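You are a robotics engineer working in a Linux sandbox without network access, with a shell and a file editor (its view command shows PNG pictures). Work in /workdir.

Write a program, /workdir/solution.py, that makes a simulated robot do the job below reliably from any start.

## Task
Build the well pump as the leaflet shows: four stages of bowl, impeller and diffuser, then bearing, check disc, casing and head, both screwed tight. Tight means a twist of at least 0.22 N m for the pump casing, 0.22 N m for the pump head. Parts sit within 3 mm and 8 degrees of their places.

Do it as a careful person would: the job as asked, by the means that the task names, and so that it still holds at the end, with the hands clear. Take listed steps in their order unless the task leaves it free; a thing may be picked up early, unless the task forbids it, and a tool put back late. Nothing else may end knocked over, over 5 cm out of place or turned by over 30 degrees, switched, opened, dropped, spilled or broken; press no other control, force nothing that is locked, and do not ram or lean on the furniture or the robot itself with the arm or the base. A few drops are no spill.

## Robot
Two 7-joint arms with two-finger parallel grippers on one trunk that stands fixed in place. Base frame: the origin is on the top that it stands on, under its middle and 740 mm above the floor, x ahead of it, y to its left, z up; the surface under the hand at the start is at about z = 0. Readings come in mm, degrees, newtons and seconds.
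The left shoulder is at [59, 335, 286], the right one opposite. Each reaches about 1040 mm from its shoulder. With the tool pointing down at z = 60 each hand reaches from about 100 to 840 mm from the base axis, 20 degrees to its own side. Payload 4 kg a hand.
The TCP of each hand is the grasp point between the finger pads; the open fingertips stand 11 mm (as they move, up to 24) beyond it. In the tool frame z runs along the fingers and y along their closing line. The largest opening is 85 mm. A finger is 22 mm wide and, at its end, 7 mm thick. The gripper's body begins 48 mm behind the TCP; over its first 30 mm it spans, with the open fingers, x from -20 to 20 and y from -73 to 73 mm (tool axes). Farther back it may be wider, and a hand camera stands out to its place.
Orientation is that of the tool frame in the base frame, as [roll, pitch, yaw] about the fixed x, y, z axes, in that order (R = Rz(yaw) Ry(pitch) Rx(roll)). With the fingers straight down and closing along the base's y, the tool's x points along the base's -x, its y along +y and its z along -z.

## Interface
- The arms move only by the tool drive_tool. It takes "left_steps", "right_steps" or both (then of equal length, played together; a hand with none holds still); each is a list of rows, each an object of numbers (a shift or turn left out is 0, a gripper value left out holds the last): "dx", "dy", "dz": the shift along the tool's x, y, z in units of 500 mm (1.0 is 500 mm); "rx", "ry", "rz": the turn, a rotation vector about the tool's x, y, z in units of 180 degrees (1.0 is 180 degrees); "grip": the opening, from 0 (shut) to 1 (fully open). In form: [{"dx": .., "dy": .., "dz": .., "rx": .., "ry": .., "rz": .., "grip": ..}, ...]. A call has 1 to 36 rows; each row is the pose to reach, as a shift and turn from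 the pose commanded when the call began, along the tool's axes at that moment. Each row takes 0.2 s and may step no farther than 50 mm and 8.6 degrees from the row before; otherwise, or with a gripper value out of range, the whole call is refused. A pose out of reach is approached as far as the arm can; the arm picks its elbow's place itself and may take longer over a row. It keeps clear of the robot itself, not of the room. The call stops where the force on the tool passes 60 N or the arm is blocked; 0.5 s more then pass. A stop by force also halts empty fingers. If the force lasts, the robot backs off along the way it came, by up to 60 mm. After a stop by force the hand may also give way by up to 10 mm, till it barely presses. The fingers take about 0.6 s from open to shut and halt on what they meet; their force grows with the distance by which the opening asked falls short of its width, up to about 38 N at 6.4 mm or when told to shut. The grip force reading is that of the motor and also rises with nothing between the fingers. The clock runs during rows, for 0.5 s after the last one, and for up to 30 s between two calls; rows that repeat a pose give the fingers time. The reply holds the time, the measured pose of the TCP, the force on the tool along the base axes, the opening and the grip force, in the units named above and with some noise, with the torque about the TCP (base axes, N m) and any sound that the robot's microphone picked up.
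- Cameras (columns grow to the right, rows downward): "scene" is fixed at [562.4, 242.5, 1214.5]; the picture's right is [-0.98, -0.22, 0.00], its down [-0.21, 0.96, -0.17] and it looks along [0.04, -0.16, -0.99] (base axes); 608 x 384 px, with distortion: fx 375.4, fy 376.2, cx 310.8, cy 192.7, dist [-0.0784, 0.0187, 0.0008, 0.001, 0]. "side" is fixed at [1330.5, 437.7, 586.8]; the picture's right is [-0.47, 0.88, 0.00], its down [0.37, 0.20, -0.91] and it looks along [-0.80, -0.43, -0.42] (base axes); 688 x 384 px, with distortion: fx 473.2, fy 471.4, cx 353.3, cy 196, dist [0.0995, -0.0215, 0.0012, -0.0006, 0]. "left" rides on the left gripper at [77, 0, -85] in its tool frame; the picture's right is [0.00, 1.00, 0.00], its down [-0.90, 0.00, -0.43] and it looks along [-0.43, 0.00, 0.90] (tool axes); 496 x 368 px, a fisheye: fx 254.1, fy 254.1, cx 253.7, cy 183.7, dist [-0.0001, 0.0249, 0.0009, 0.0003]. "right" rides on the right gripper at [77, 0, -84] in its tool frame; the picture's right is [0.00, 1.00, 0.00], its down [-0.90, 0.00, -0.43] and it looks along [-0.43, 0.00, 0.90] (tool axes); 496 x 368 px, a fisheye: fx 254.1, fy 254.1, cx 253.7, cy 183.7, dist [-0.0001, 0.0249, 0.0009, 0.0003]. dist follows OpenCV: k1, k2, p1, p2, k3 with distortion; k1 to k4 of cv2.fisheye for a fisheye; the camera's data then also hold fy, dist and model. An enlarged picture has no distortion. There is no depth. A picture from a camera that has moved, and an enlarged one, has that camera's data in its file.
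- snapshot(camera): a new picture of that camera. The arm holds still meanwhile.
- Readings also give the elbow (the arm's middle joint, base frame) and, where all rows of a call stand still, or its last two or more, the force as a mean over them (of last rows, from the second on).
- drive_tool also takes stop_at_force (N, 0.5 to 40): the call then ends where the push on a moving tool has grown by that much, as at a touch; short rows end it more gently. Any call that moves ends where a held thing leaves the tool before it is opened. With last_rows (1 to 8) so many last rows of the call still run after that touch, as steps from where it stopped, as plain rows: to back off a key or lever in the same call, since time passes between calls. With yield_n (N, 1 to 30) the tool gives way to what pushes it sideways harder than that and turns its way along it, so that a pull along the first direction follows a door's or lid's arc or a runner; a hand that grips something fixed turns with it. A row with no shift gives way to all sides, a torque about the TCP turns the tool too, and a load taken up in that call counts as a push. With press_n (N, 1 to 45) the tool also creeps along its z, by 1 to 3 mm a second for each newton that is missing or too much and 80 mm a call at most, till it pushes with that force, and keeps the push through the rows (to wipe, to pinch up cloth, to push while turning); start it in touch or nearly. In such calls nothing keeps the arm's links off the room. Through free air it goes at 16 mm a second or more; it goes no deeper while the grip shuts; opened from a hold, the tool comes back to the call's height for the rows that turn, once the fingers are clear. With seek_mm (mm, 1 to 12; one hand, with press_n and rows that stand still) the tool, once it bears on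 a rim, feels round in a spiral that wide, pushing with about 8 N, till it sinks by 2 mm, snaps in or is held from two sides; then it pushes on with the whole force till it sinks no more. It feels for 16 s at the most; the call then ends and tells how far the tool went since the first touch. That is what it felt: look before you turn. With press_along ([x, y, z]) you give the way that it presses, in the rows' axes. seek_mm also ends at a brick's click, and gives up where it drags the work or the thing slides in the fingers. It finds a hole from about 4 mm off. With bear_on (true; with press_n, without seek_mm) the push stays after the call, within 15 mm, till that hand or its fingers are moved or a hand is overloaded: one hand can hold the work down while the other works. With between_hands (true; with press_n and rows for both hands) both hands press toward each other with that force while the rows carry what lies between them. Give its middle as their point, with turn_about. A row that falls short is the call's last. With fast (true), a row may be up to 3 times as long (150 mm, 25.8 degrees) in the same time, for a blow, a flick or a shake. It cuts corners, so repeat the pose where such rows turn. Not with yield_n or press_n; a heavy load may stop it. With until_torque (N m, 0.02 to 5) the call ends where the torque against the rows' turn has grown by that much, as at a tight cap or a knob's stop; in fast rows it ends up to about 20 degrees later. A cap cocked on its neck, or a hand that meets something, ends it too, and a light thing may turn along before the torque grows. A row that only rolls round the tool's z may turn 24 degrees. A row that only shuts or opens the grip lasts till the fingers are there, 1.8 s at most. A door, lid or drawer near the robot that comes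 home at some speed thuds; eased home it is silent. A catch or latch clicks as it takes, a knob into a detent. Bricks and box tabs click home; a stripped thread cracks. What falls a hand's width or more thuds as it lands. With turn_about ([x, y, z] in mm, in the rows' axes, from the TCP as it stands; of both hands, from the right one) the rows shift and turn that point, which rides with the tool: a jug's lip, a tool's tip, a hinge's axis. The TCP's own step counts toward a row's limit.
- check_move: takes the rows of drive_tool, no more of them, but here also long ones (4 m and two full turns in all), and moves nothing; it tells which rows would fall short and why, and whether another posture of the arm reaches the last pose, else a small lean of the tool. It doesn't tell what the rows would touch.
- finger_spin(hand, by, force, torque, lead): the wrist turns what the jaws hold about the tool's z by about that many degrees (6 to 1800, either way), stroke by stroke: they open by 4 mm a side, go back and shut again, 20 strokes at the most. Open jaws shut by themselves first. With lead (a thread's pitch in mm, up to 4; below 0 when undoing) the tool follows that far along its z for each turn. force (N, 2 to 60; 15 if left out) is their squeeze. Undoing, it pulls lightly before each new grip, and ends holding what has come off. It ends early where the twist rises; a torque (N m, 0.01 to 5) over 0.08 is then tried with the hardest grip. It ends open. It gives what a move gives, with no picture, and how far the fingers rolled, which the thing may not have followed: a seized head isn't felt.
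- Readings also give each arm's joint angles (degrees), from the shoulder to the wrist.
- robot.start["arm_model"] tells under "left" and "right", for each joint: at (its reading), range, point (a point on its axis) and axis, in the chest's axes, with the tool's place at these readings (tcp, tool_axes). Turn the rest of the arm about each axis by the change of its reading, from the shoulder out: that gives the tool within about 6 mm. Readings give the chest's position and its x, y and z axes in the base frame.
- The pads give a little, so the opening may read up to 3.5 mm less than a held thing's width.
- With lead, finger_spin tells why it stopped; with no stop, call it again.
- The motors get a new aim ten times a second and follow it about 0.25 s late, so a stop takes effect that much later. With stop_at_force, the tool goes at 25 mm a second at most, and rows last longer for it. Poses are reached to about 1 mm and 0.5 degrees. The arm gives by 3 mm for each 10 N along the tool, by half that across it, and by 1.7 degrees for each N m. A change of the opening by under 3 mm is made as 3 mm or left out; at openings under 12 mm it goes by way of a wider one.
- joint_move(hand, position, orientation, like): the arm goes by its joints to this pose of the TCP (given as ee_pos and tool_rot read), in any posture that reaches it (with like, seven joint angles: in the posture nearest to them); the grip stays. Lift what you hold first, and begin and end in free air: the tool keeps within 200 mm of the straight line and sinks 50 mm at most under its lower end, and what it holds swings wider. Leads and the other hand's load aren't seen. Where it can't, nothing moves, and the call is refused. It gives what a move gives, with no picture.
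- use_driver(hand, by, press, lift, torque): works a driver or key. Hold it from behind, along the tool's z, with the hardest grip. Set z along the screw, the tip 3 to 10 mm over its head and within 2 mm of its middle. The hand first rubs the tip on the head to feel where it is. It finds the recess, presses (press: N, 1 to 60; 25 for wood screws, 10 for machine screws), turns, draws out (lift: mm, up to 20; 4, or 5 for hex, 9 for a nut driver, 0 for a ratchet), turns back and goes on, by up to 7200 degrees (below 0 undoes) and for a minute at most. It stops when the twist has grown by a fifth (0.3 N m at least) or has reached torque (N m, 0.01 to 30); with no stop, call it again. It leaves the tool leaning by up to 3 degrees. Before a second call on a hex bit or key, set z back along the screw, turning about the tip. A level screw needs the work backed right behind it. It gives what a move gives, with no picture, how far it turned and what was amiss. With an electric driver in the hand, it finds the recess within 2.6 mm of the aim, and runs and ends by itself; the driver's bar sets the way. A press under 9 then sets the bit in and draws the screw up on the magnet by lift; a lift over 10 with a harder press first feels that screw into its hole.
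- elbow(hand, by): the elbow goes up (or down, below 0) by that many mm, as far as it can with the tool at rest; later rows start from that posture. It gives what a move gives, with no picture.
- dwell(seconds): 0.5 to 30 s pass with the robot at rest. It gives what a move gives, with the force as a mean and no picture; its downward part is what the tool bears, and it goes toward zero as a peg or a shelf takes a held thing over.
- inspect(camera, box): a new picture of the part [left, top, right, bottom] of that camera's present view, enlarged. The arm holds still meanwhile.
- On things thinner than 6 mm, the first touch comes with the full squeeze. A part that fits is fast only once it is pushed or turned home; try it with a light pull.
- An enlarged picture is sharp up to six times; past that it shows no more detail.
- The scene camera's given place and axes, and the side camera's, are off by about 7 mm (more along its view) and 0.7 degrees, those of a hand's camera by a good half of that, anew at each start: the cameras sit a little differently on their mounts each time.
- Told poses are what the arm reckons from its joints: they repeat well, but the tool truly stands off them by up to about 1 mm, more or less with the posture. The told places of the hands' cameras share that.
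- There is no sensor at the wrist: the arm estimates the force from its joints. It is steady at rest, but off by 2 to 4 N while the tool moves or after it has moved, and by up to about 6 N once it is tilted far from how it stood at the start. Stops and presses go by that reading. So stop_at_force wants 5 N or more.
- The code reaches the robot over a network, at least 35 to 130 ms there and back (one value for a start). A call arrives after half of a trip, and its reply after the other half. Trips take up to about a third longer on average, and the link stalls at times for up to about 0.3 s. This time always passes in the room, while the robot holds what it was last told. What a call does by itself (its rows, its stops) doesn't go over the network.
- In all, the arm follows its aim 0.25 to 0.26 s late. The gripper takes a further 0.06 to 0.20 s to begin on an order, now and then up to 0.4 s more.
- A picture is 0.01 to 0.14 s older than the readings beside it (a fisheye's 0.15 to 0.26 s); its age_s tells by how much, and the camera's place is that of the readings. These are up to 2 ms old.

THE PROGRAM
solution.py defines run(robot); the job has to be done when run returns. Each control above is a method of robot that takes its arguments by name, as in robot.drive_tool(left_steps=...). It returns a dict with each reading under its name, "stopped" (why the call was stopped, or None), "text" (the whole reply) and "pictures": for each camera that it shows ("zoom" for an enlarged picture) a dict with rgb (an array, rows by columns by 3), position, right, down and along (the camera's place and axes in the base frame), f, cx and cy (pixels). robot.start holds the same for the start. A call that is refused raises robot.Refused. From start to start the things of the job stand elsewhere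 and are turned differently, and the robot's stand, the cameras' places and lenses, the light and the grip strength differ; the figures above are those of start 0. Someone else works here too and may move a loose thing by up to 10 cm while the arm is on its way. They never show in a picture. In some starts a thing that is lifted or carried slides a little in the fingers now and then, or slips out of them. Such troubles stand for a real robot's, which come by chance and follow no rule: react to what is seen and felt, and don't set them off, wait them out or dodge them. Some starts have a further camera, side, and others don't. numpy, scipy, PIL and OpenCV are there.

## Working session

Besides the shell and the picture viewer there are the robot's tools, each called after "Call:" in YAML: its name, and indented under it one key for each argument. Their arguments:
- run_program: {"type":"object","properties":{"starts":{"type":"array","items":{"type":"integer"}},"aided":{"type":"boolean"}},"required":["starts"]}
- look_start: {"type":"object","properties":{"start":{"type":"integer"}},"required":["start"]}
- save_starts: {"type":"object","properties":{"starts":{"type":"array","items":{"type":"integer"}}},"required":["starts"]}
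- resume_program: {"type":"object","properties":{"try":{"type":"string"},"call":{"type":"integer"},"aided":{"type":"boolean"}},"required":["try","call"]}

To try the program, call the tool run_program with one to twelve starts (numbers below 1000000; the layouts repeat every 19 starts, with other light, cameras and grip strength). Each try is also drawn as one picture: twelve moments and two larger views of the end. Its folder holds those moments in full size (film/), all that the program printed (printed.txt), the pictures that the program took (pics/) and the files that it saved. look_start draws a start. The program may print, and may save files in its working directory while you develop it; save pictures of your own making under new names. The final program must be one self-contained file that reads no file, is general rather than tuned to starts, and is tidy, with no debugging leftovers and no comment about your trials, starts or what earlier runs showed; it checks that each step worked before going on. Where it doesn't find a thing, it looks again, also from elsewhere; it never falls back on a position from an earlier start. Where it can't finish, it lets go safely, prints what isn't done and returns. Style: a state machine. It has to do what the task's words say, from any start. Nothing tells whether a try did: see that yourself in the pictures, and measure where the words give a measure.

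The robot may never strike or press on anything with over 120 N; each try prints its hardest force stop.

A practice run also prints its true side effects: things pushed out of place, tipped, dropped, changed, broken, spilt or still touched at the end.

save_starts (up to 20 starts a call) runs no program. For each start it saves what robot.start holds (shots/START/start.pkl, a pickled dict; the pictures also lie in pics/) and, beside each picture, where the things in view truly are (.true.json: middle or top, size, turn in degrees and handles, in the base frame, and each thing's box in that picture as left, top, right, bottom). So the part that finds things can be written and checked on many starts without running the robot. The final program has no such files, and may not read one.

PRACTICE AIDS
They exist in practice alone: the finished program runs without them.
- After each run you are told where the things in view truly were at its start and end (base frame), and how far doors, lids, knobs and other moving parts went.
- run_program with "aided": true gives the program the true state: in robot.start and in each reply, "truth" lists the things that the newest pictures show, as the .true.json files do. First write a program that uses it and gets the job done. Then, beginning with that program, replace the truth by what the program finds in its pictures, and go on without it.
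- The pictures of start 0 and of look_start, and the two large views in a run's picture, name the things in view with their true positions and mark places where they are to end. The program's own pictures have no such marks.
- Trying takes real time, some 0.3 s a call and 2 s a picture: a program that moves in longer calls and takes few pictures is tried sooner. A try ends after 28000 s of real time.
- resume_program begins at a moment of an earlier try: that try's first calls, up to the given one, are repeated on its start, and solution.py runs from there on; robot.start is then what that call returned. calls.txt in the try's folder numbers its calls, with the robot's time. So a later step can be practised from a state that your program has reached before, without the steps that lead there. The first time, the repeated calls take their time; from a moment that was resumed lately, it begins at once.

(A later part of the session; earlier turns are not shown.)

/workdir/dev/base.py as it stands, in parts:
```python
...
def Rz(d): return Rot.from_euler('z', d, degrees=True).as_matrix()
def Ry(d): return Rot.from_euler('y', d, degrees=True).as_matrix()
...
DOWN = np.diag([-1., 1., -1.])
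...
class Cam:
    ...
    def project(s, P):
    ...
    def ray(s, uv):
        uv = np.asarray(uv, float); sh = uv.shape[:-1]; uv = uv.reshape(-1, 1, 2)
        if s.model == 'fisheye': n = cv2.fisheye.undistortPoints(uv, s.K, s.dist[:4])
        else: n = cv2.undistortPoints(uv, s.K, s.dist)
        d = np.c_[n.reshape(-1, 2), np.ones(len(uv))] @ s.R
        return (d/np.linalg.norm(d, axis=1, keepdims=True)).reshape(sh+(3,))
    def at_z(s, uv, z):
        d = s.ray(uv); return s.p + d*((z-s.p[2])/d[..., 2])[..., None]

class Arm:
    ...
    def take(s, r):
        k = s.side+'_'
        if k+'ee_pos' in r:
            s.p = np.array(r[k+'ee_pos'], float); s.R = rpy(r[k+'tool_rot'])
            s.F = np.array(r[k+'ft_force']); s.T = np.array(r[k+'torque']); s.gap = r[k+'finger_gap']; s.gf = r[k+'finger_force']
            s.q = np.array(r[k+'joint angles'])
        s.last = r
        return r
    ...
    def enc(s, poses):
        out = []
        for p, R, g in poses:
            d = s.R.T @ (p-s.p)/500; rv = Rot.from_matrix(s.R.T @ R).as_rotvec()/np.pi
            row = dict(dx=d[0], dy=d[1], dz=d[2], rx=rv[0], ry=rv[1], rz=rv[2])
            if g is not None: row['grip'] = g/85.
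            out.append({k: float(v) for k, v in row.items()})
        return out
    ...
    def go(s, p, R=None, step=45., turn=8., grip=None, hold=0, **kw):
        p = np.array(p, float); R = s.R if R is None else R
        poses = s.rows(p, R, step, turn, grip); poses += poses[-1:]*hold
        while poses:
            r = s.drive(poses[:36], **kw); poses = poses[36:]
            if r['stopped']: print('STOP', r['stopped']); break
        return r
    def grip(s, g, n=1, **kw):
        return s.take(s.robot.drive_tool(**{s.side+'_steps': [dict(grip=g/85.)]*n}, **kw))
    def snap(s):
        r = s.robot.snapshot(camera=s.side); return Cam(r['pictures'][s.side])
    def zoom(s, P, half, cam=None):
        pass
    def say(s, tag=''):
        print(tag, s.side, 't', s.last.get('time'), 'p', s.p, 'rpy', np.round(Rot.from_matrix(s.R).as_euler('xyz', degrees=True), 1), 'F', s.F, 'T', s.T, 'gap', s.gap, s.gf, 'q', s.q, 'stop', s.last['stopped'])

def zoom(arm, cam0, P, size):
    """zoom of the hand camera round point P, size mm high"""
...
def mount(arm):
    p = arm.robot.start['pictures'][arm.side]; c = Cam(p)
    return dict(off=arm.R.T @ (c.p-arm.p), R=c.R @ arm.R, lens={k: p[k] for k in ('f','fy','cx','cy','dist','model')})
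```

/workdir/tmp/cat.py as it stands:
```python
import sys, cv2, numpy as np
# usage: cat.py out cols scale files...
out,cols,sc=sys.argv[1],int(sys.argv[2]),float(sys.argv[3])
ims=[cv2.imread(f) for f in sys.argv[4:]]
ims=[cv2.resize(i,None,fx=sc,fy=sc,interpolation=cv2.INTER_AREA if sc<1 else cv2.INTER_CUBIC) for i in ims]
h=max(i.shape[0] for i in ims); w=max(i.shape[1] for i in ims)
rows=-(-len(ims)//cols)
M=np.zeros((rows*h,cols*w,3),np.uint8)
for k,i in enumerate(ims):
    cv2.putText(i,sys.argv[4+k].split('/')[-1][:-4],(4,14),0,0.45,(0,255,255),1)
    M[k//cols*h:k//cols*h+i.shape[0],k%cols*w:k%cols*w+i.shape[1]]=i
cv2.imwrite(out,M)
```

```bash
cd /workdir; d=$(ls -d runs/* | tail -1); cat $d/printed.txt | cut -c1-300; ls $d/pics | grep png | tr '\n' ' '
```

```text
{'off': array([ 75.99970971,   0.2326448 , -84.3       ]), 'R': array([[ 1.54556442e-03,  9.99997946e-01, -1.31148278e-03],
       [-9.03820162e-01,  8.35715179e-04, -4.27911693e-01],
       [-4.27909718e-01,  1.84670967e-03,  9.03819596e-01]]), 'lens': {'f': 254.1, 'fy': 254.1, 'cx': 253.7, 'cy': 183.7, 'dist': array([-0.0001,  0.0249,  0.0009,  0.0003]), 'model': 'fisheye'}} {'off': array([ 76.19918581,   0.23558666, -85.20134143]), 'R': array([[ 1.34962760e-03,  9.99998468e-01
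       [-9.03446839e-01,  7.41426436e-04, -4.28699498e-01],
       [-4.28698015e-01,  1.58569934e-03,  9.03446455e-01]]), 'lens': {'f': 254.1, 'fy': 254.1, 'cx': 253.7, 'cy': 183.7, 'dist': array([-0.0001,  0.0249,  0.0009,  0.0003]), 'model': 'fisheye'}}
 left t 5.3 p [562.1   1.6 214.5] rpy [ 179.8   -0.2 -179.9] F [ 0.2  1.  -1.1] T [-0.01  0.02 -0.21] gap 85.2 0.0 q [ 18.9  48.6 -35.   56.4  25.8  81.9 132.2] stop None
 left t 6.6 p [484.3   2.5 215.6] rpy [-180.     0.2 -179.9] F [ 3.1  0.8 -1.3] T [ 0.03  0.47 -0.09] gap 85.2 0.2 q [ 18.1  39.8 -36.9  74.2  23.8  73.4 124.7] stop None
 left t 10.7 p [598.1 181.1  70.4] rpy [-179.9    0.   179.8] F [ 0.9 -0.5  2.8] T [ 0.24  0.23 -0.14] gap 85.2 0.1 q [ -2.   52.2 -32.9  79.4  30.6  57.4 142.9] stop None
 left t 12.1 p [490.  182.2  69.4] rpy [ 179.9    0.2 -179.7] F [ 1.  -0.6  1. ] T [ 0.12  0.23 -0.08] gap 85.2 0.0 q [ -2.5  42.2 -33.1 102.5  31.7  44.6 132.8] stop None
 left t 16.7 p [411.  185.7  69.7] rpy [ 180.    -0.5 -179.7] F [-0.4  0.7  0.7] T [ 0.05 -0.1  -0.16] gap 85.2 0.1 q [ -1.2  35.8 -32.8 116.4  31.4  37.  127.3] stop None
 left t 18.1 p [303.7 186.8  70.2] rpy [-179.6    0.3  179.8] F [3.9 1.3 1.4] T [-0.15  0.58 -0.11] gap 85.2 0.0 q [  5.7  27.2 -31.5 134.6  33.9  25.1 114.7] stop None
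 left t 24.4 p [401.7 112.2  70.5] rpy [ 179.7    0.  -179.6] F [0.4 2.  2.3] T [-0.23  0.21 -0.13] gap 85.2 0.0 q [  8.9  38.3 -34.4 111.8  33.1  40.3 115.9] stop None
 left t 25.2 p [370.7 112.4  70.6] rpy [-179.8    0.2  179.9] F [ 3.4  0.3 -0.8] T [ 0.13  0.55 -0.13] gap 85.2 0.0 q [ 10.4  35.8 -34.5 117.1  33.7  36.7 112.5] stop None
 left t 30.6 p [285.7 -50.3  69.9] rpy [ 1.800e+02 -1.000e-01  1.799e+02] F [-0.6  0.5 -0.9] T [-0.02 -0.12 -0.21] gap 85.2 0.1 q [ 35.8  42.  -35.8 104.7  33.8  44.5  90.6] stop None
 left t 31.8 p [177.8 -47.8  69.9] rpy [-179.6    0.7  179.9] F [2.3 0.2 0.4] T [ 0.07  0.46 -0.15] gap 85.2 0.1 q [ 48.9  37.2 -34.5 114.3  34.5  38.4  74.3] stop None
 right t 42.7 p [ 435.8 -155.4   70.5] rpy [-179.9    0.2 -179.9] F [-0.7  0.   0.4] T [-0.06 -0.01 -0.15] gap 85.2 0.0 q [ 26.9  33.4   2.8 111.3  -2.4  35.1 157.5] stop None
 right t 44.1 p [ 328.  -154.6   69.8] rpy [-179.9    0.  -179.9] F [0.4 0.6 0.8] T [-0.2   0.16 -0.04] gap 85.2 0.0 q [ 35.4  26.2   3.  128.5  -2.8  25.5 149.9] stop None
 right t 52.5 p [ 194.5 -196.9  117.7] rpy [-1.799e+02  1.000e-01  1.797e+02] F [ 1.4  1.3 -0.5] T [-0.29  0.29 -0.05] gap 85.2 0.0 q [ -1.3  10.6 -51.1 145.   17.2  29.4 115.3] stop None
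 right t 53.6 p [ 193.  -196.2  117.4] rpy [-179.9    0.   179.7] F [ 1.6  1.4 -0.5] T [-0.28  0.39 -0.01] gap 85.2 0.1 q [ -6.5  12.6 -58.4 145.   21.8  30.1 109.4] stop None
000_left.png 000_right.png 000_scene.png 000_side.png 004_left.png 005_zoom.png 006_zoom.png 008_left.png 009_zoom.png 010_zoom.png 015_zoom.png 017_zoom.png 023_zoom.png 025_zoom.png 031_zoom.png 033_zoom.png 039_zoom.png 041_zoom.png 049_zoom.png 051_zoom.png 059_zoom.png 061_zoom.png 
```

```bash
cd /workdir; d=$(ls -d runs/* | tail -1); python3 tmp/cat.py tmp/a.png 3 1 $(ls $d/pics/*.png | grep -v 000_ | head -9);  python3 tmp/cat.py tmp/b.png 3 1 $(ls $d/pics/*.png | grep -v 000_ | tail -9)
```

```text
(no output)
```

View /workdir/tmp/a.png

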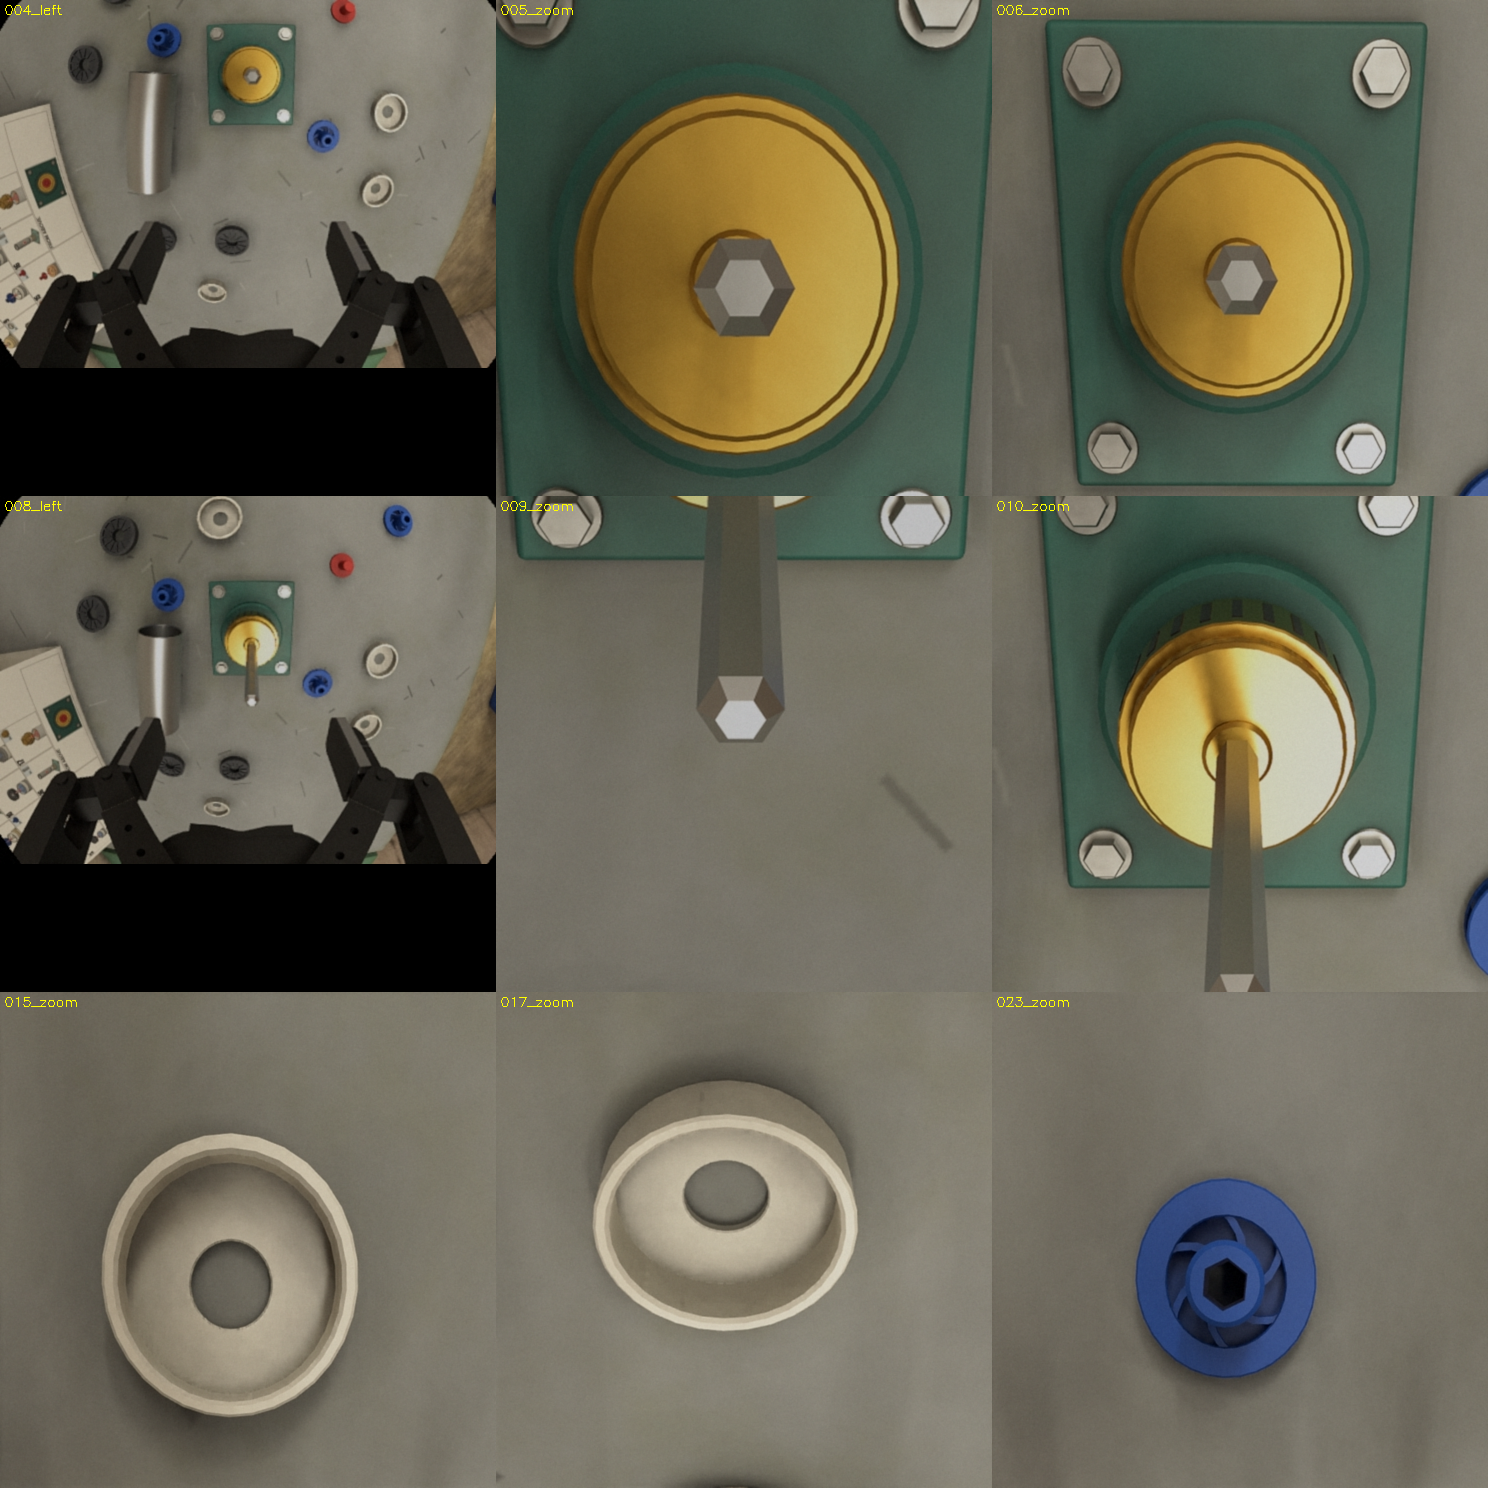

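View /workdir/tmp/b.png

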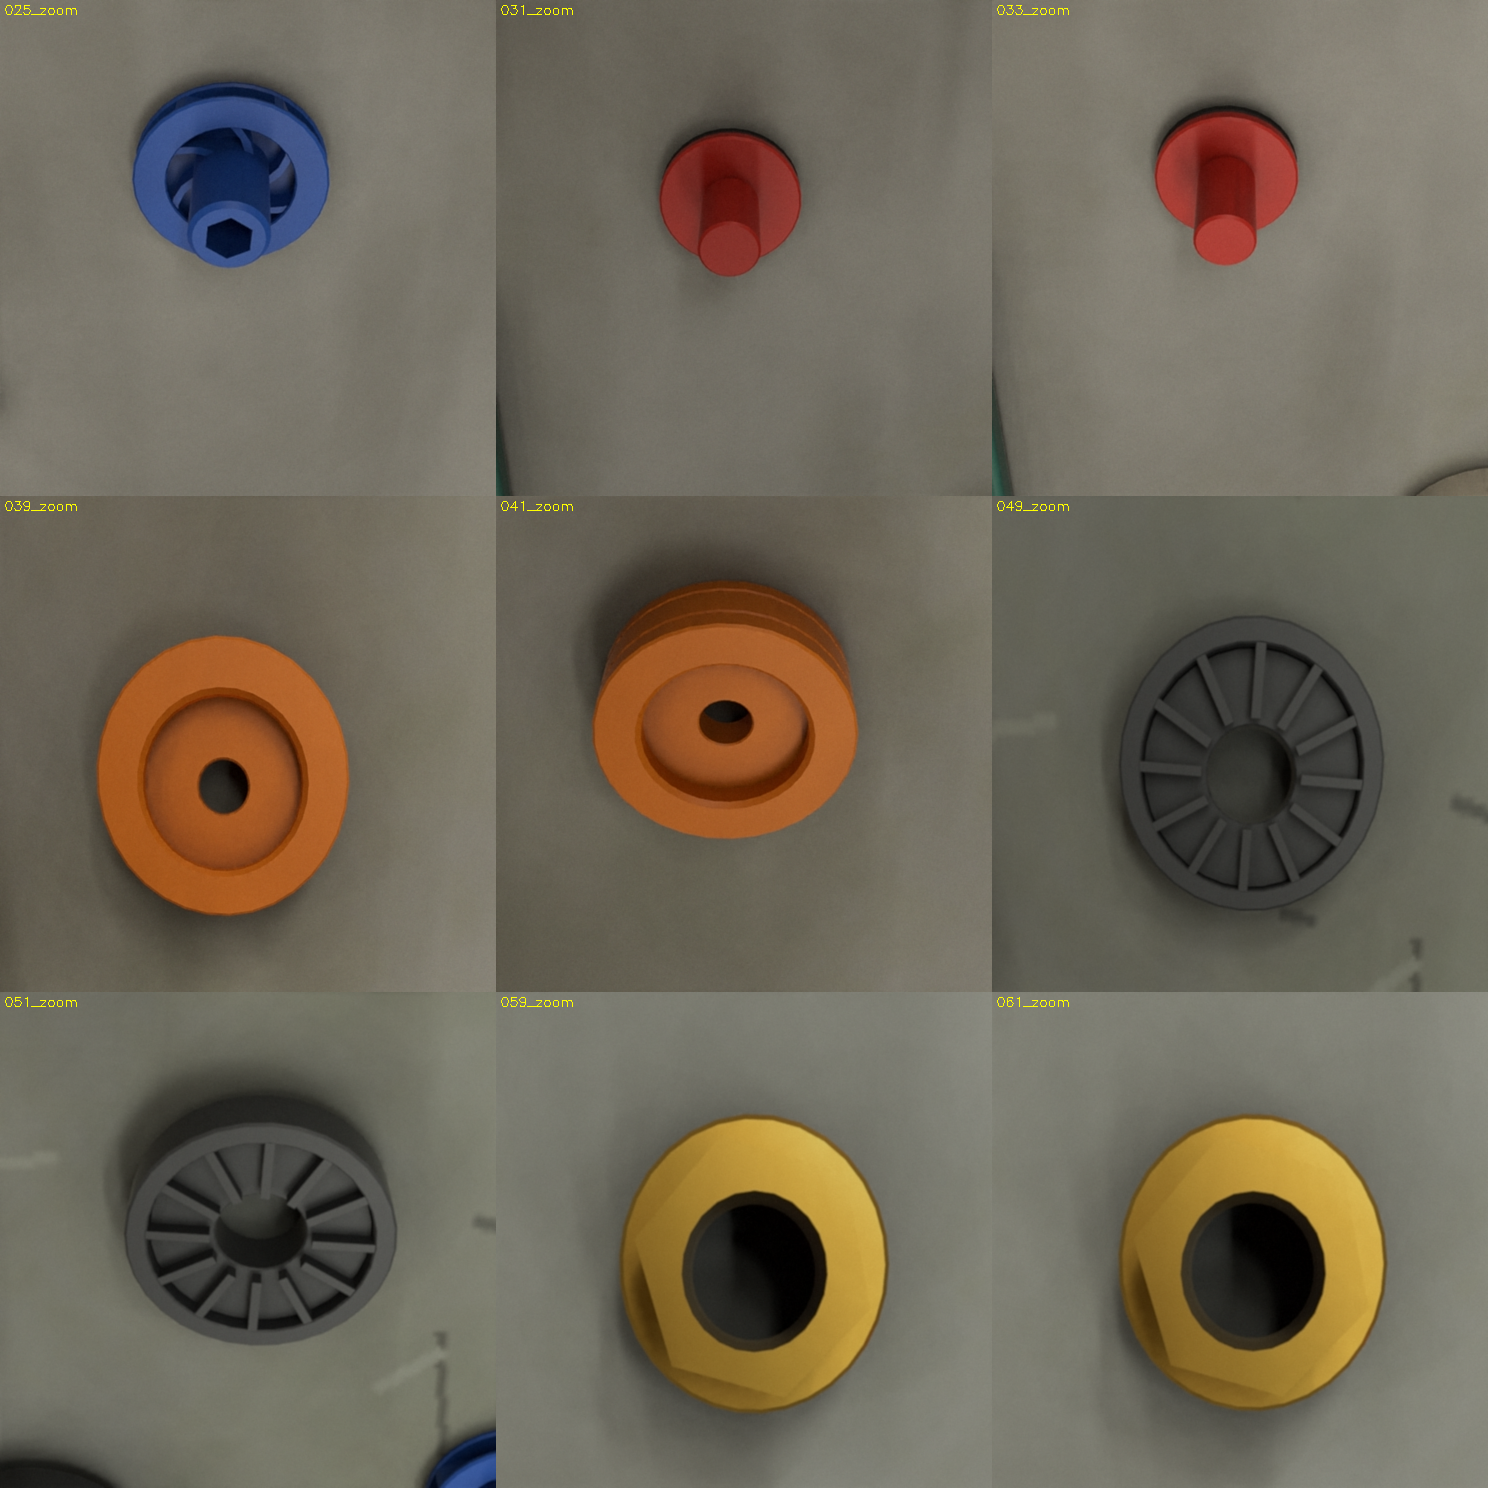

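```bash
cd /workdir; cat > tmp/meas.py <<'E'
import sys; sys.path.insert(0,'dev')
from base import *
import json
def load(f):
    z=json.load(open(f+'.json')); z['rgb']=cv2.imread(f+'.png')[:,:,::-1]; return Cam(z)
def rect(c,P,half,res):
    g=np.arange(-half,half+1e-6,res)
    X,Y=np.meshgrid(g,g,indexing='ij')
    uv=c.project(np.stack([P[0]+X,P[1]+Y,P[2]+0*X],-1)).astype(np.float32)
    return cv2.remap(np.ascontiguousarray(c.rgb),uv[...,0],uv[...,1],cv2.INTER_CUBIC)
def tri(cs,uvs):
    A=np.zeros((3,3));b=np.zeros(3)
    for c,uv in zip(cs,uvs):
        d=c.ray(uv);M=np.eye(3)-np.outer(d,d);A+=M;b+=M@c.p
    return np.linalg.solve(A,b)
if __name__=='__main__':
    D='runs/003_start0/pics/'
    c5,c6,c9,c10=[load(D+n+'_zoom') for n in('005','006','009','010')]
    print(c5.p,c5.f,c5.cx,c5.cy)
    top=tri([c5,c9],[(744-496,288),(740-496,719-496)]); print('top',top)
    print('top flat w',c5.at_z([(715-496,288),(774-496,288)],top[2]))
    sh=tri([c5,c9],[(695-496,288),(697-496,708-496)]);sh2=tri([c5,c9],[(795-496,288),(785-496,708-496)]); print('shoulder',sh,sh2)
    foot=tri([c6,c10],[(1237-992,269),(1237-992,754-496)]); print('foot',foot)
    print('brass',c6.at_z([(1122-992,269),(1135-992,269),(1340-992,269),(1353-992,269)],foot[2]))
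    b=tri([c6,c10],[(1112-992,451),(1105-992,856-496)]); print('bolt',b)
    b=tri([c6,c10],[(1079-992,484),(1068-992,886-496)]); print('corner',b)
    print('plate',c6.at_z([(1046-992,21),(1427-992,24),(1395-992,484),(1079-992,484)],b[2]))
    def rad(c,z,pts):
        P=c.at_z(pts,z); print('   z',z,'c',((P[0]+P[-1])/2).round(2),'r',np.linalg.norm(P[:,:2]-(P[0]+P[-1])[:2]/2,axis=1).round(2))
    c=load(D+'015_zoom');c2=load(D+'017_zoom'); print('bowl',tri([c,c2],[(230,1275-992),(726-496,1222-992)]),tri([c,c2],[(231,1284-992),(726-496,1195-992)]))
    rad(c,14,[(102,283),(107,283),(118,283),(342,283),(358,283)]); rad(c,11,[(127,283),(335,283)]); rad(c,2,[(190,292),(272,292)])
    c=load(D+'023_zoom');c2=load(D+'025_zoom'); print('imp',tri([c,c2],[(1225-992,1284-992),(229,238)]),tri([c,c2],[(1226-992,1278-992),(230,177)]))
    rad(c,25,[(1186-992,292),(1204-992,292),(1246-992,292),(1264-992,292)]); rad(c,7,[(1136-992,286),(1166-992,286),(1316-992,286)])
    c=load(D+'031_zoom'); print('check'); rad(c,26,[(699-496,249),(760-496,249)]); rad(c,5,[(660-496,200),(801-496,200)])
    c=load(D+'039_zoom');c2=load(D+'041_zoom'); print('bearing',tri([c,c2],[(223,777-496),(726-496,734-496)]),tri([c,c2],[(223,786-496),(726-496,721-496)]))
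    rad(c,17,[(97,281),(138,281),(145,281),(349,281)]); rad(c,12,[(198,290),(249,290)])
    c=load(D+'049_zoom');c2=load(D+'051_zoom'); print('diff',tri([c,c2],[(1252-992,766-496),(261,1237-992)]))
    rad(c,14,[(1120-992,270),(1141-992,270),(1203-992,270),(1384-992,270)]); rad(c,10,[(1206-992,280),(1295-992,280)])
    c=load(D+'059_zoom'); print('head'); rad(c,40,[(682-496,279),(692-496,279),(827-496,279)]); rad(c,22,[(621-496,274),(889-496,274)]); print(c.at_z([(636-496,1241-992),(672-496,1366-992),(786-496,1398-992)],40))
E
python3 tmp/meas.py
```

```text
[485.6   1.7 298.6] 1323.4 251.8 904.2
top [486.1839206    1.57208974 168.80395842]
top flat w [[486.19410532  -0.75811744 168.80395842]
 [486.18314827   4.48771674 168.80395842]]
shoulder [486.20271541  -2.88604978 166.5641334 ] [486.18477211   6.20601501 166.57167215]
foot [484.72962458   0.79046242  61.9486145 ]
brass [[484.78893002 -25.40711179  61.9486145 ]
 [484.78215899 -22.45456348  61.9486145 ]
 [484.67532488  24.13108884  61.9486145 ]
 [484.66854622  27.08696572  61.9486145 ]]
bolt [535.31552267 -38.14515228   0.81845971]
corner [545.82368341 -49.64572996  -1.16653876]
plate [[426.16974573 -49.38851967  -1.16653876]
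 [426.53210839  50.19179154  -1.16653876]
 [545.64703699  50.20632466  -1.16653876]
 [545.82089694 -49.51951197  -1.16653876]]
bowl [521.21958079 178.26305543   6.04716895] [522.91784987 178.09195796  -5.32134102]
   z 14 c [521.25 178.34  14.  ] r [24.02 23.08 21.01 21.01 24.02]
   z 11 c [521.24 178.45  11.  ] r [19.93 19.93]
   z 2 c [522.87 178.22   2.  ] r [8.39 8.39]
imp [335.56979891 182.73564396  18.5912795 ] [334.38311736 182.47538432   0.41073395]
   z 25 c [335.56 183.22  25.  ] r [7.45 4.01 4.01 7.45]
   z 7 c [334.43 183.05   7.  ] r [19.49 13.   19.49]
check
   z 26 c [398.95 109.42  26.  ] r [5.48 5.48]
   z 5 c [399.48 109.25   5.  ] r [14.32 14.32]
bearing [207.72703224 -52.75939901  12.17273195] [209.3210224  -52.96693805   6.00140169]
   z 17 c [207.77 -52.81  17.  ] r [23.76 16.03 14.71 23.76]
   z 12 c [209.31 -52.89  12.  ] r [5.01 5.01]
diff [ 356.49493733 -153.09774574   12.66756914]
   z 14 c [ 356.52 -152.91   14.  ] r [24.62 20.7   9.14 24.62]
   z 10 c [ 358.17 -153.11   10.  ] r [8.58 8.58]
head
   z 40 c [ 117.25 -195.94   40.  ] r [13.28 11.45 13.28]
   z 22 c [ 116.27 -195.76   22.  ] r [27.19 27.19]
[[ 112.31124926 -217.32338811   40.        ]
 [ 133.64876254 -211.78326482   40.        ]
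 [ 139.61001926 -189.80607491   40.        ]]
```

```bash
cd /workdir; cat >> dev/base.py <<'E'

class Kin:
    def __init__(s, start, side):
        m = start['arm_model'][side]
        C = np.array(start['chest axes'], float).T; c = np.array(start['chest position'], float)
        s.at = np.array(m['at']); s.lim = np.array(m['range'])
        s.pt = np.array(m['point']) @ C.T + c; s.ax = np.array(m['axis']) @ C.T
        s.ax /= np.linalg.norm(s.ax, axis=1, keepdims=True)
        s.tcp = C @ m['tcp'] + c; s.R0 = C @ np.array(m['tool_axes']).T
    def fk(s, q):
        R = np.eye(3); t = np.zeros(3); pts = []; axs = []
        Rs = Rot.from_rotvec(s.ax*np.radians(q-s.at)[:, None]).as_matrix()
        for i in range(7):
            pts.append(R @ s.pt[i]+t); axs.append(R @ s.ax[i])
            t = t + R @ (s.pt[i]-Rs[i] @ s.pt[i]); R = R @ Rs[i]
        return R @ s.tcp+t, R @ s.R0, np.array(pts), np.array(axs)
    def ik(s, p, R, q0, it=60):
        q = np.array(q0, float)
        for k in range(it):
            t, Rq, pts, axs = s.fk(q)
            e = np.r_[(p-t)/300, Rot.from_matrix(R @ Rq.T).as_rotvec()]
            J = np.r_[np.cross(axs, t-pts).T/300, axs.T]
            Ji = J.T @ np.linalg.inv(J @ J.T+1e-3*np.eye(6))
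            dq = Ji @ e
            dq += (np.eye(7)-Ji @ J) @ np.radians(np.array([0,0,-q[2],0,0,0,0]))*0.3*(k < it-10)
            dq *= min(1, 0.4/np.abs(dq).max())
            q = np.clip(q+np.degrees(dq), s.lim[:, 0]+2, s.lim[:, 1]-2)
        return q, np.linalg.norm(e)*300
def eul(R): return [float(x) for x in Rot.from_matrix(R).as_euler('xyz', degrees=True)]
def hand(az, tilt):
    """fingers lean towards azimuth az by tilt, camera on the upper side"""
    return Rz(az) @ Ry(-tilt) @ np.diag([1., -1., -1.])
E
cat > tmp/t2.py <<'E'
import sys; sys.path.insert(0,'dev')
from base import *
np.set_printoptions(precision=1,suppress=True)
d=pickle.load(open('shots/0/start.pkl','rb'))
for side in('left','right'):
    K=Kin(d,side); print(K.fk(K.at)[:2])
    q=np.array([-2.5,42.2,-33.1,102.5,31.7,44.6,132.8]) if side=='left' else np.array([26.9,33.4,2.8,111.3,-2.4,35.1,157.5])
    print(K.fk(q)[0], K.fk(q*0)[2], K.fk(q*0)[0])
    sh=K.pt[1]
    for P in [(485,2,80),(485,2,220),(945,-33,20),(113,-33,20),(117,-197,20),(60,120,20),(334,186,20),(203,369,20)]:
        P=np.array(P,float); az=np.degrees(np.arctan2(*(P-sh)[1::-1]))
        for tilt,daz in ((30,0),(45,0),(30,60),(30,-60),(30,90),(30,-90),(30,180)):
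            q0=np.array([az*(-1 if side=='left' else 1),45,0,90,0,30,0.])
            q,e=K.ik(P,hand(az+daz,tilt),q0)
            print(side,P,tilt,daz,q,round(e,1))
E
python3 tmp/t2.py
```

```text
(array([431.8, 159. , 333.7]), array([[-1., -0., -0.],
       [-0.,  1.,  0.],
       [ 0.,  0., -1.]]))
[490.4 182.1  69.6] [[  60.   330.2  157.5]
 [  60.   335.5  285.8]
 [  60.   342.   496.2]
 [  60.   335.6  706.6]
 [  60.1  329.2  915. ]
 [  60.   329.1 1021. ]
 [  60.   328.9 1188.4]] [  60.   328.8 1330.5]
left [485.   2.  80.] 30 0 [ 36.9  35.2  -0.6 118.4   0.9  -3.6  -0.1] 0.0
left [485.   2.  80.] 45 0 [ 37.1  39.7  -0.  131.3   1.1 -36.   -0.2] 0.0
left [485.   2.  80.] 30 60 [  54.1   42.5    0.5   99.5   47.6   40.4 -113.4] 0.0
left [485.   2.  80.] 30 -60 [ 20.9  42.7  -0.6  99.1 -47.1  41.1 113.9] 0.0
left [485.   2.  80.] 30 90 [  53.7   50.     0.1   81.5   33.1   61.7 -124.9] 0.0
left [485.   2.  80.] 30 -90 [ 21.4  50.2  -0.1  81.  -32.6  62.4 125.5] 0.0
left [485.   2.  80.] 30 180 [  41.1   68.4   12.2   39.1   -9.3  103.2 -173. ] 12.2
left [485.   2. 220.] 30 0 [ 37.3  18.9  -0.  109.6  -1.1  21.5   1.7] 0.0
left [485.   2. 220.] 45 0 [ 36.6  17.4  -0.7 124.9   3.7  -7.3  -2.9] 0.0
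left [485.   2. 220.] 30 60 [ 53.8  29.8   0.   91.5  35.6  56.3 -95.2] 0.0
left [485.   2. 220.] 30 -60 [ 21.2  30.   -0.   91.1 -35.5  57.   96.1] 0.0
left [485.   2. 220.] 30 90 [  53.7   39.6    0.    73.3   29.5   77.7 -114.7] 0.0
left [485.   2. 220.] 30 -90 [ 21.5  39.9  -0.   72.8 -29.3  78.4 115.4] 0.0
left [485.   2. 220.] 30 180 [  39.3   64.4    9.    21.1   -6.5  115.  -173. ] 76.7
left [945. -33.  20.] 30 0 [ 19.5 105.   12.    4.  -11.5 115.  -11.6] 636.3
left [945. -33.  20.] 45 0 [22.1 92.5  1.2  4.  -1.8 40.5  0.8] 102.8
left [945. -33.  20.] 30 60 [ 19.  113.9  25.4   4.    3.6 115.  -60.6] 696.7
left [945. -33.  20.] 30 -60 [ 17.3 118.3   1.4   4.  -28.8 115.   25.9] 760.3
left [945. -33.  20.] 30 90 [ 14.2 118.8  31.7   4.    1.4 115.  -89.2] 740.1
left [945. -33.  20.] 30 -90 [ 23.5 124.   -5.6   4.  -29.  115.   38.9] 826.4
left [945. -33.  20.] 30 180 [   6.2  124.    -2.5    4.   -89.2  110.7 -173. ] 681.0
left [113. -33.  20.] 30 0 [ 80.3  41.7  -1.4 143.   -0.9 -42.6   1.5] 90.5
left [113. -33.  20.] 45 0 [ 77.6  62.2  -4.6 143.   -1.4 -92.2   4.3] 202.9
left [113. -33.  20.] 30 60 [135.8  48.4  41.5 132.2   1.8   4.5 -86.3] 0.0
left [113. -33.  20.] 30 -60 [ 28.1  50.8 -40.2 130.1   1.5   4.6  84.6] 0.0
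left [113. -33.  20.] 30 90 [ 105.4   44.6    1.5  116.3   43.6   40.2 -151.5] 0.0
left [113. -33.  20.] 30 -90 [ 57.4  44.7  -1.8 116.3 -43.1  40.2 151.5] 0.0
left [113. -33.  20.] 30 180 [  87.3   52.8    9.5   91.1   -7.    66.9 -173. ] 1.8
left [ 117. -197.   20.] 30 0 [ 83.6  43.6  -0.  120.7   0.4 -14.2  -0.2] 0.0
left [ 117. -197.   20.] 45 0 [ 83.6  50.6   0.  131.9   0.3 -47.5   0. ] 0.0
left [ 117. -197.   20.] 30 60 [ 101.8   49.     2.5  101.6   54.1   34.4 -123.3] 0.0
left [ 117. -197.   20.] 30 -60 [ 65.3  49.2  -2.9 101.5 -53.6  34.2 123.3] 0.0
left [ 117. -197.   20.] 30 90 [ 100.1   55.3    0.3   83.6   35.2   55.7 -130.1] 0.0
left [ 117. -197.   20.] 30 -90 [ 67.3  55.3  -0.3  83.7 -35.1  55.8 130.3] 0.0
left [ 117. -197.   20.] 30 180 [  87.7   71.6   12.5   43.4  -10.2   95.8 -173. ] 10.9
left [ 60. 120.  20.] 30 0 [ 89.  -28.4   0.1 143.    6.4  -3.9  -5.6] 476.0
left [ 60. 120.  20.] 45 0 [ -36.7  124.    46.2  143.    83.8 -101.5  156.1] 378.0
left [ 60. 120.  20.] 30 60 [133.   41.3  -2.6 143.  -77.6 -31.3 -32. ] 135.3
left [ 60. 120.  20.] 30 -60 [ 42.3  41.3  -2.7 143.   75.7 -28.   33.6] 136.5
left [ 60. 120.  20.] 30 90 [ 140.9   42.4   20.1  142.2   38.1   18.2 -162.2] 0.0
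left [ 60. 120.  20.] 30 -90 [ 35.7  44.6 -23.9 141.2 -29.5  16.3 153.8] 0.0
left [ 60. 120.  20.] 30 180 [  95.    43.2    7.3  122.9   -6.    44.5 -173. ] 0.4
left [334. 186.  20.] 30 0 [ 23.3  39.4  -4.1 143.   -1.5 -52.7   4. ] 225.7
left [334. 186.  20.] 45 0 [  20.7   82.3   -6.3  143.     0.8 -115.     9.9] 220.4
left [334. 186.  20.] 30 60 [ 79.7  44.4  30.5 141.7 -73.5  -9.6 -15.2] 0.0
left [334. 186.  20.] 30 -60 [-30.8  50.1 -39.5 139.   42.3  -1.2  49. ] 0.0
left [334. 186.  20.] 30 90 [  56.7   42.3    3.3  126.6   47.4   34.5 -160.3] 0.0
left [334. 186.  20.] 30 -90 [ -1.6  42.7  -3.8 125.7 -45.1  34.9 159.6] 0.0
left [334. 186.  20.] 30 180 [  33.4   48.5    8.3  103.4   -5.9   58.6 -173. ] 1.1
left [203. 369.  20.] 30 0 [ 16.7 -89.2   9.8 143.   25.8  64.8 -32.9] 369.1
left [203. 369.  20.] 45 0 [-172.    58.1   15.3  143.    77.3  -18.7  103.9] 362.6
left [203. 369.  20.] 30 60 [ 44.3  38.9  -4.4 143.  -82.4 -28.4 -44.1] 221.3
left [203. 369.  20.] 30 -60 [-79.7  39.7  -4.  143.   83.6 -22.4  43.4] 203.5
left [203. 369.  20.] 30 90 [  54.2   44.4   30.9  143.     9.     8.8 -139.5] 104.1
left [203. 369.  20.] 30 -90 [-81.4  46.6 -28.6 143.   -4.7  10.2 138.6] 69.4
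left [203. 369.  20.] 30 180 [ -10.    41.4    5.9  134.3   -4.8   34.6 -173. ] 0.1
(array([ 409.5, -208.7,  391.4]), array([[-1., -0.,  0.],
       [-0.,  1., -0.],
       [-0., -0., -1.]]))
[ 436.2 -154.5   70.9] [[  60.  -329.8  157.5]
 [  60.  -335.1  285.8]
 [  60.  -341.5  496.2]
 [  60.  -335.2  706.6]
 [  60.  -328.7  915. ]
 [  60.  -328.6 1020.9]
 [  60.  -328.4 1188.3]] [  60.  -328.4 1330.4]
right [485.   2.  80.] 30 0 [ 37.4  35.4  -0.4 118.    0.7  -3.4  -0.2] 0.0
right [485.   2.  80.] 45 0 [ 37.6  39.8  -0.  130.9   0.8 -35.7  -0.2] 0.0
right [485.   2.  80.] 30 60 [ 21.3  42.9  -0.6  98.8 -47.   41.1 113.5] 0.0
right [485.   2.  80.] 30 -60 [  54.3   42.7    0.5   98.9   47.3   40.7 -113.1] 0.0
right [485.   2.  80.] 30 90 [ 21.8  50.4  -0.1  80.6 -32.7  62.4 125.2] 0.0
right [485.   2.  80.] 30 -90 [  53.9   50.3    0.1   80.8   32.9   62.1 -124.8] 0.0
right [485.   2.  80.] 30 180 [  41.4   68.9   12.4   38.    -9.6  103.9 -173. ] 13.0
right [485.   2. 220.] 30 0 [ 37.7  19.2  -0.  109.2  -0.7  21.6   1.1] 0.0
right [485.   2. 220.] 45 0 [ 37.2  17.6  -0.4 124.5   2.4  -7.1  -1.9] 0.0
right [485.   2. 220.] 30 60 [ 21.6  30.2  -0.   90.7 -35.4  57.   95.8] 0.0
right [485.   2. 220.] 30 -60 [ 54.   30.1   0.   90.9  35.5  56.6 -95.1] 0.0
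right [485.   2. 220.] 30 90 [ 21.8  40.1  -0.   72.4 -29.3  78.4 115.1] 0.0
right [485.   2. 220.] 30 -90 [  53.9   39.9    0.    72.6   29.5   78.1 -114.6] 0.0
right [485.   2. 220.] 30 180 [  39.3   65.6    8.3   18.1   -6.1  115.  -173. ] 90.0
right [945. -33.  20.] 30 0 [17.3 99.3  7.1  4.  -6.4 81.2 -2.1] 189.7
right [945. -33.  20.] 45 0 [18.4 82.5  0.  26.4 -0.7 26.1  0.9] 0.0
right [945. -33.  20.] 30 60 [ 12.6 116.6   1.8   4.  -30.  115.   27.9] 717.6
right [945. -33.  20.] 30 -60 [ 16.8 112.5  23.7   4.    5.2 115.  -59.8] 656.0
right [945. -33.  20.] 30 90 [ 16.5 124.   -4.3   4.  -28.4 115.   49.7] 783.0
right [945. -33.  20.] 30 -90 [ 11.8 117.8  30.3   4.    2.5 115.  -88.5] 703.5
right [945. -33.  20.] 30 180 [  -0.9  124.     2.3    4.   -84.5  114.7 -173. ] 658.2
right [113. -33.  20.] 30 0 [ 76.2  38.6  -4.5 143.   -3.1 -53.9   3.1] 246.7
right [113. -33.  20.] 45 0 [  77.2   84.6   -3.5  143.    -1.1 -115.     3.2] 209.3
right [113. -33.  20.] 30 60 [ 28.4  45.7 -27.7 141.1  75.2 -10.9  16. ] 0.0
right [113. -33.  20.] 30 -60 [134.8  45.3  33.6 142.5 -70.4  -7.3 -20. ] 0.0
right [113. -33.  20.] 30 90 [ 48.8  42.5  -4.9 127.6 -46.1  33.2 160.7] 0.0
right [113. -33.  20.] 30 -90 [ 109.3   42.2    3.4  127.4   46.8   34.2 -161.4] 0.0
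right [113. -33.  20.] 30 180 [  85.4   48.     8.7  105.1   -6.7   57.6 -173. ] 1.1
right [ 117. -197.   20.] 30 0 [ 74.3 -89.7  -4.7 143.    0.   62.3  -9.2] 370.8
right [ 117. -197.   20.] 45 0 [-71.1  79.   45.  143.   89.4 -49.2 111.2] 317.2
right [ 117. -197.   20.] 30 60 [ -0.4  39.   -4.2 143.   82.3 -22.2  45. ] 217.9
right [ 117. -197.   20.] 30 -60 [126.3  39.2  -4.3 143.  -84.7 -27.5 -43.8] 214.0
right [ 117. -197.   20.] 30 90 [ -2.4  47.  -30.  143.    0.8   8.8 132.5] 83.5
right [ 117. -197.   20.] 30 -90 [ 134.2   44.    28.9  143.    12.3    9.9 -144.8] 99.3
right [ 117. -197.   20.] 30 180 [  70.8   41.3    5.9  134.9   -5.9   34.1 -173. ] 0.1
right [ 60. 120.  20.] 30 0 [ 89.9  41.3   0.  135.5  -0.2 -26.8  -0. ] 0.0
right [ 60. 120.  20.] 45 0 [ 89.5  53.7  -0.7 143.   -0.6 -65.2   0.5] 36.4
right [ 60. 120.  20.] 30 60 [ 56.1  46.9 -19.9 116.5 -50.1  19.9 127.9] 0.0
right [ 60. 120.  20.] 30 -60 [ 119.6   45.    14.2  116.9   56.6   23.7 -133.6] 0.0
right [ 60. 120.  20.] 30 90 [ 70.3  49.2  -0.7 101.  -39.1  47.5 140.1] 0.0
right [ 60. 120.  20.] 30 -90 [ 109.2   49.3    0.6  100.6   38.8   47.9 -140.1] 0.0
right [ 60. 120.  20.] 30 180 [  95.2   60.6   11.2   70.5   -8.6   79.8 -173. ] 3.9
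right [334. 186.  20.] 30 0 [ 61.8  46.3  -0.1 110.2   0.3  -6.6  -0.1] 0.0
right [334. 186.  20.] 45 0 [ 61.8  51.    0.  122.    0.2 -38.   -0.1] 0.0
right [334. 186.  20.] 30 60 [ 46.3  52.9  -1.3  90.3 -48.1  38.9 113.8] 0.0
right [334. 186.  20.] 30 -60 [  77.4   52.9    1.2   90.2   48.2   38.9 -113.6] 0.0
right [334. 186.  20.] 30 90 [ 47.   60.5  -0.2  70.3 -33.   62.  124. ] 0.0
right [334. 186.  20.] 30 -90 [  76.8   60.5    0.2   70.2   33.    62.  -123.8] 0.0
right [334. 186.  20.] 30 180 [  61.9   90.4    3.9    4.    -3.9  115.  -173. ] 47.2
right [203. 369.  20.] 30 0 [78.3 55.9  0.  82.2 -0.1 12.   0. ] 0.0
right [203. 369.  20.] 45 0 [ 78.3  56.4   0.   96.3  -0.  -17.8  -0. ] 0.0
right [203. 369.  20.] 30 60 [ 66.3  66.   -0.2  56.5 -36.1  53.3  92.9] 0.0
right [203. 369.  20.] 30 -60 [ 90.3  66.1   0.2  56.2  36.   53.5 -92.8] 0.0
right [203. 369.  20.] 30 90 [ 66.1  83.7  -0.   14.3 -29.2  89.  104.6] 0.0
right [203. 369.  20.] 30 -90 [  90.6   84.1    0.    13.4   29.2   89.6 -104.3] 0.0
right [203. 369.  20.] 30 180 [  69.2  113.7   19.9    4.   -31.9  115.  -173. ] 402.2
```

```bash
cd /workdir; cat >> dev/base.py <<'E'
def jump(A, K, p, R):
    p=np.array(p,float); sh=K.pt[1]; az=np.degrees(np.arctan2(*(p-sh)[1::-1]))
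    best=None
    for q7 in (0,-120,120):
        q,e=K.ik(p,R,np.array([az*(-1 if A.side=='left' else 1),45,0,90,0,30,q7]))
        if best is None or e<best[1]-0.5: best=(q,e)
    r=A.take(A.robot.joint_move(hand=A.side,position=[float(x) for x in p],orientation=eul(R),like=[float(x) for x in best[0]]))
    if r['stopped'] or best[1]>1: print('jump',r['stopped'],best)
    return r
def aim(m, P, dist, R):
    """TCP place so that the camera is straight above P"""
    return np.array(P,float)+[0,0,dist]-R@m['off']
np.set_printoptions(precision=1,suppress=True,linewidth=200)
E
cat > dev/e2.py <<'E'
def run(robot):
    L=Arm(robot,'left'); Rr=Arm(robot,'right'); mL=mount(L); mR=mount(Rr); KL=Kin(robot.start,'left'); KR=Kin(robot.start,'right')
    Rr.go([300,-350,400],DOWN)
    S=np.array([485,5,0.])
    R=hand(-38+60,30)
    r=jump(L,KL,aim(mL,S,340,R),R); print(r['text']); 
    for az,t in ((22,30),(-38,30),(-98,30),(-98,0),(-8,0),(62,0),(22,45)):
        R=hand(az,t)
        p=aim(mL,S,340,R) if t!=0 else S+[0,0,240]+R@[-30,0,0]
        L.go(p,R,hold=1); L.say()
        zoom(L,mL,S+[0,0,60],130 if t else 190); zoom(L,mL,S+[0,0,175],20)
    R=hand(22,30)
    L.go([521,182,230],R)
    r=robot.check_move(left_steps=L.enc([(np.array([521,182,30.]),R,None),(np.array([945,-33,30.]),R,None),(np.array([150,300,30.]),R,None)])); print(r)
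    r=robot.check_move(left_steps=L.enc([(np.array([521,182,30.]),R,None)])); print(r)
    # finger pictures
    L.go([700,100,150],R)
    for g in (85,50,16,0):
        r=L.grip(g); L.say(); L.snap()
        zoom(L,mL,L.p+L.R@[0,0,10],100)
    r=robot.inspect(camera='side',box=[330,120,500,290])
    print(r['text'])
    # side view of base
    jump(Rr,KR,[400,-100,300],hand(60,30)); 
    R=hand(50,60); Rr.go(S+[0,0,150]-R@[0,0,70],R); Rr.say()
    zoom(Rr,mR,S+[0,0,175],20); zoom(Rr,mR,S+[0,0,60],70)
    R=hand(50,55); Rr.go(S+[0,0,75]-R@[0,0,90],R); Rr.say()
    zoom(Rr,mR,S+[0,0,175],20); zoom(Rr,mR,S+[0,0,50],70)
E
cat dev/base.py dev/e2.py > solution.py
```

```text
(no output)
```

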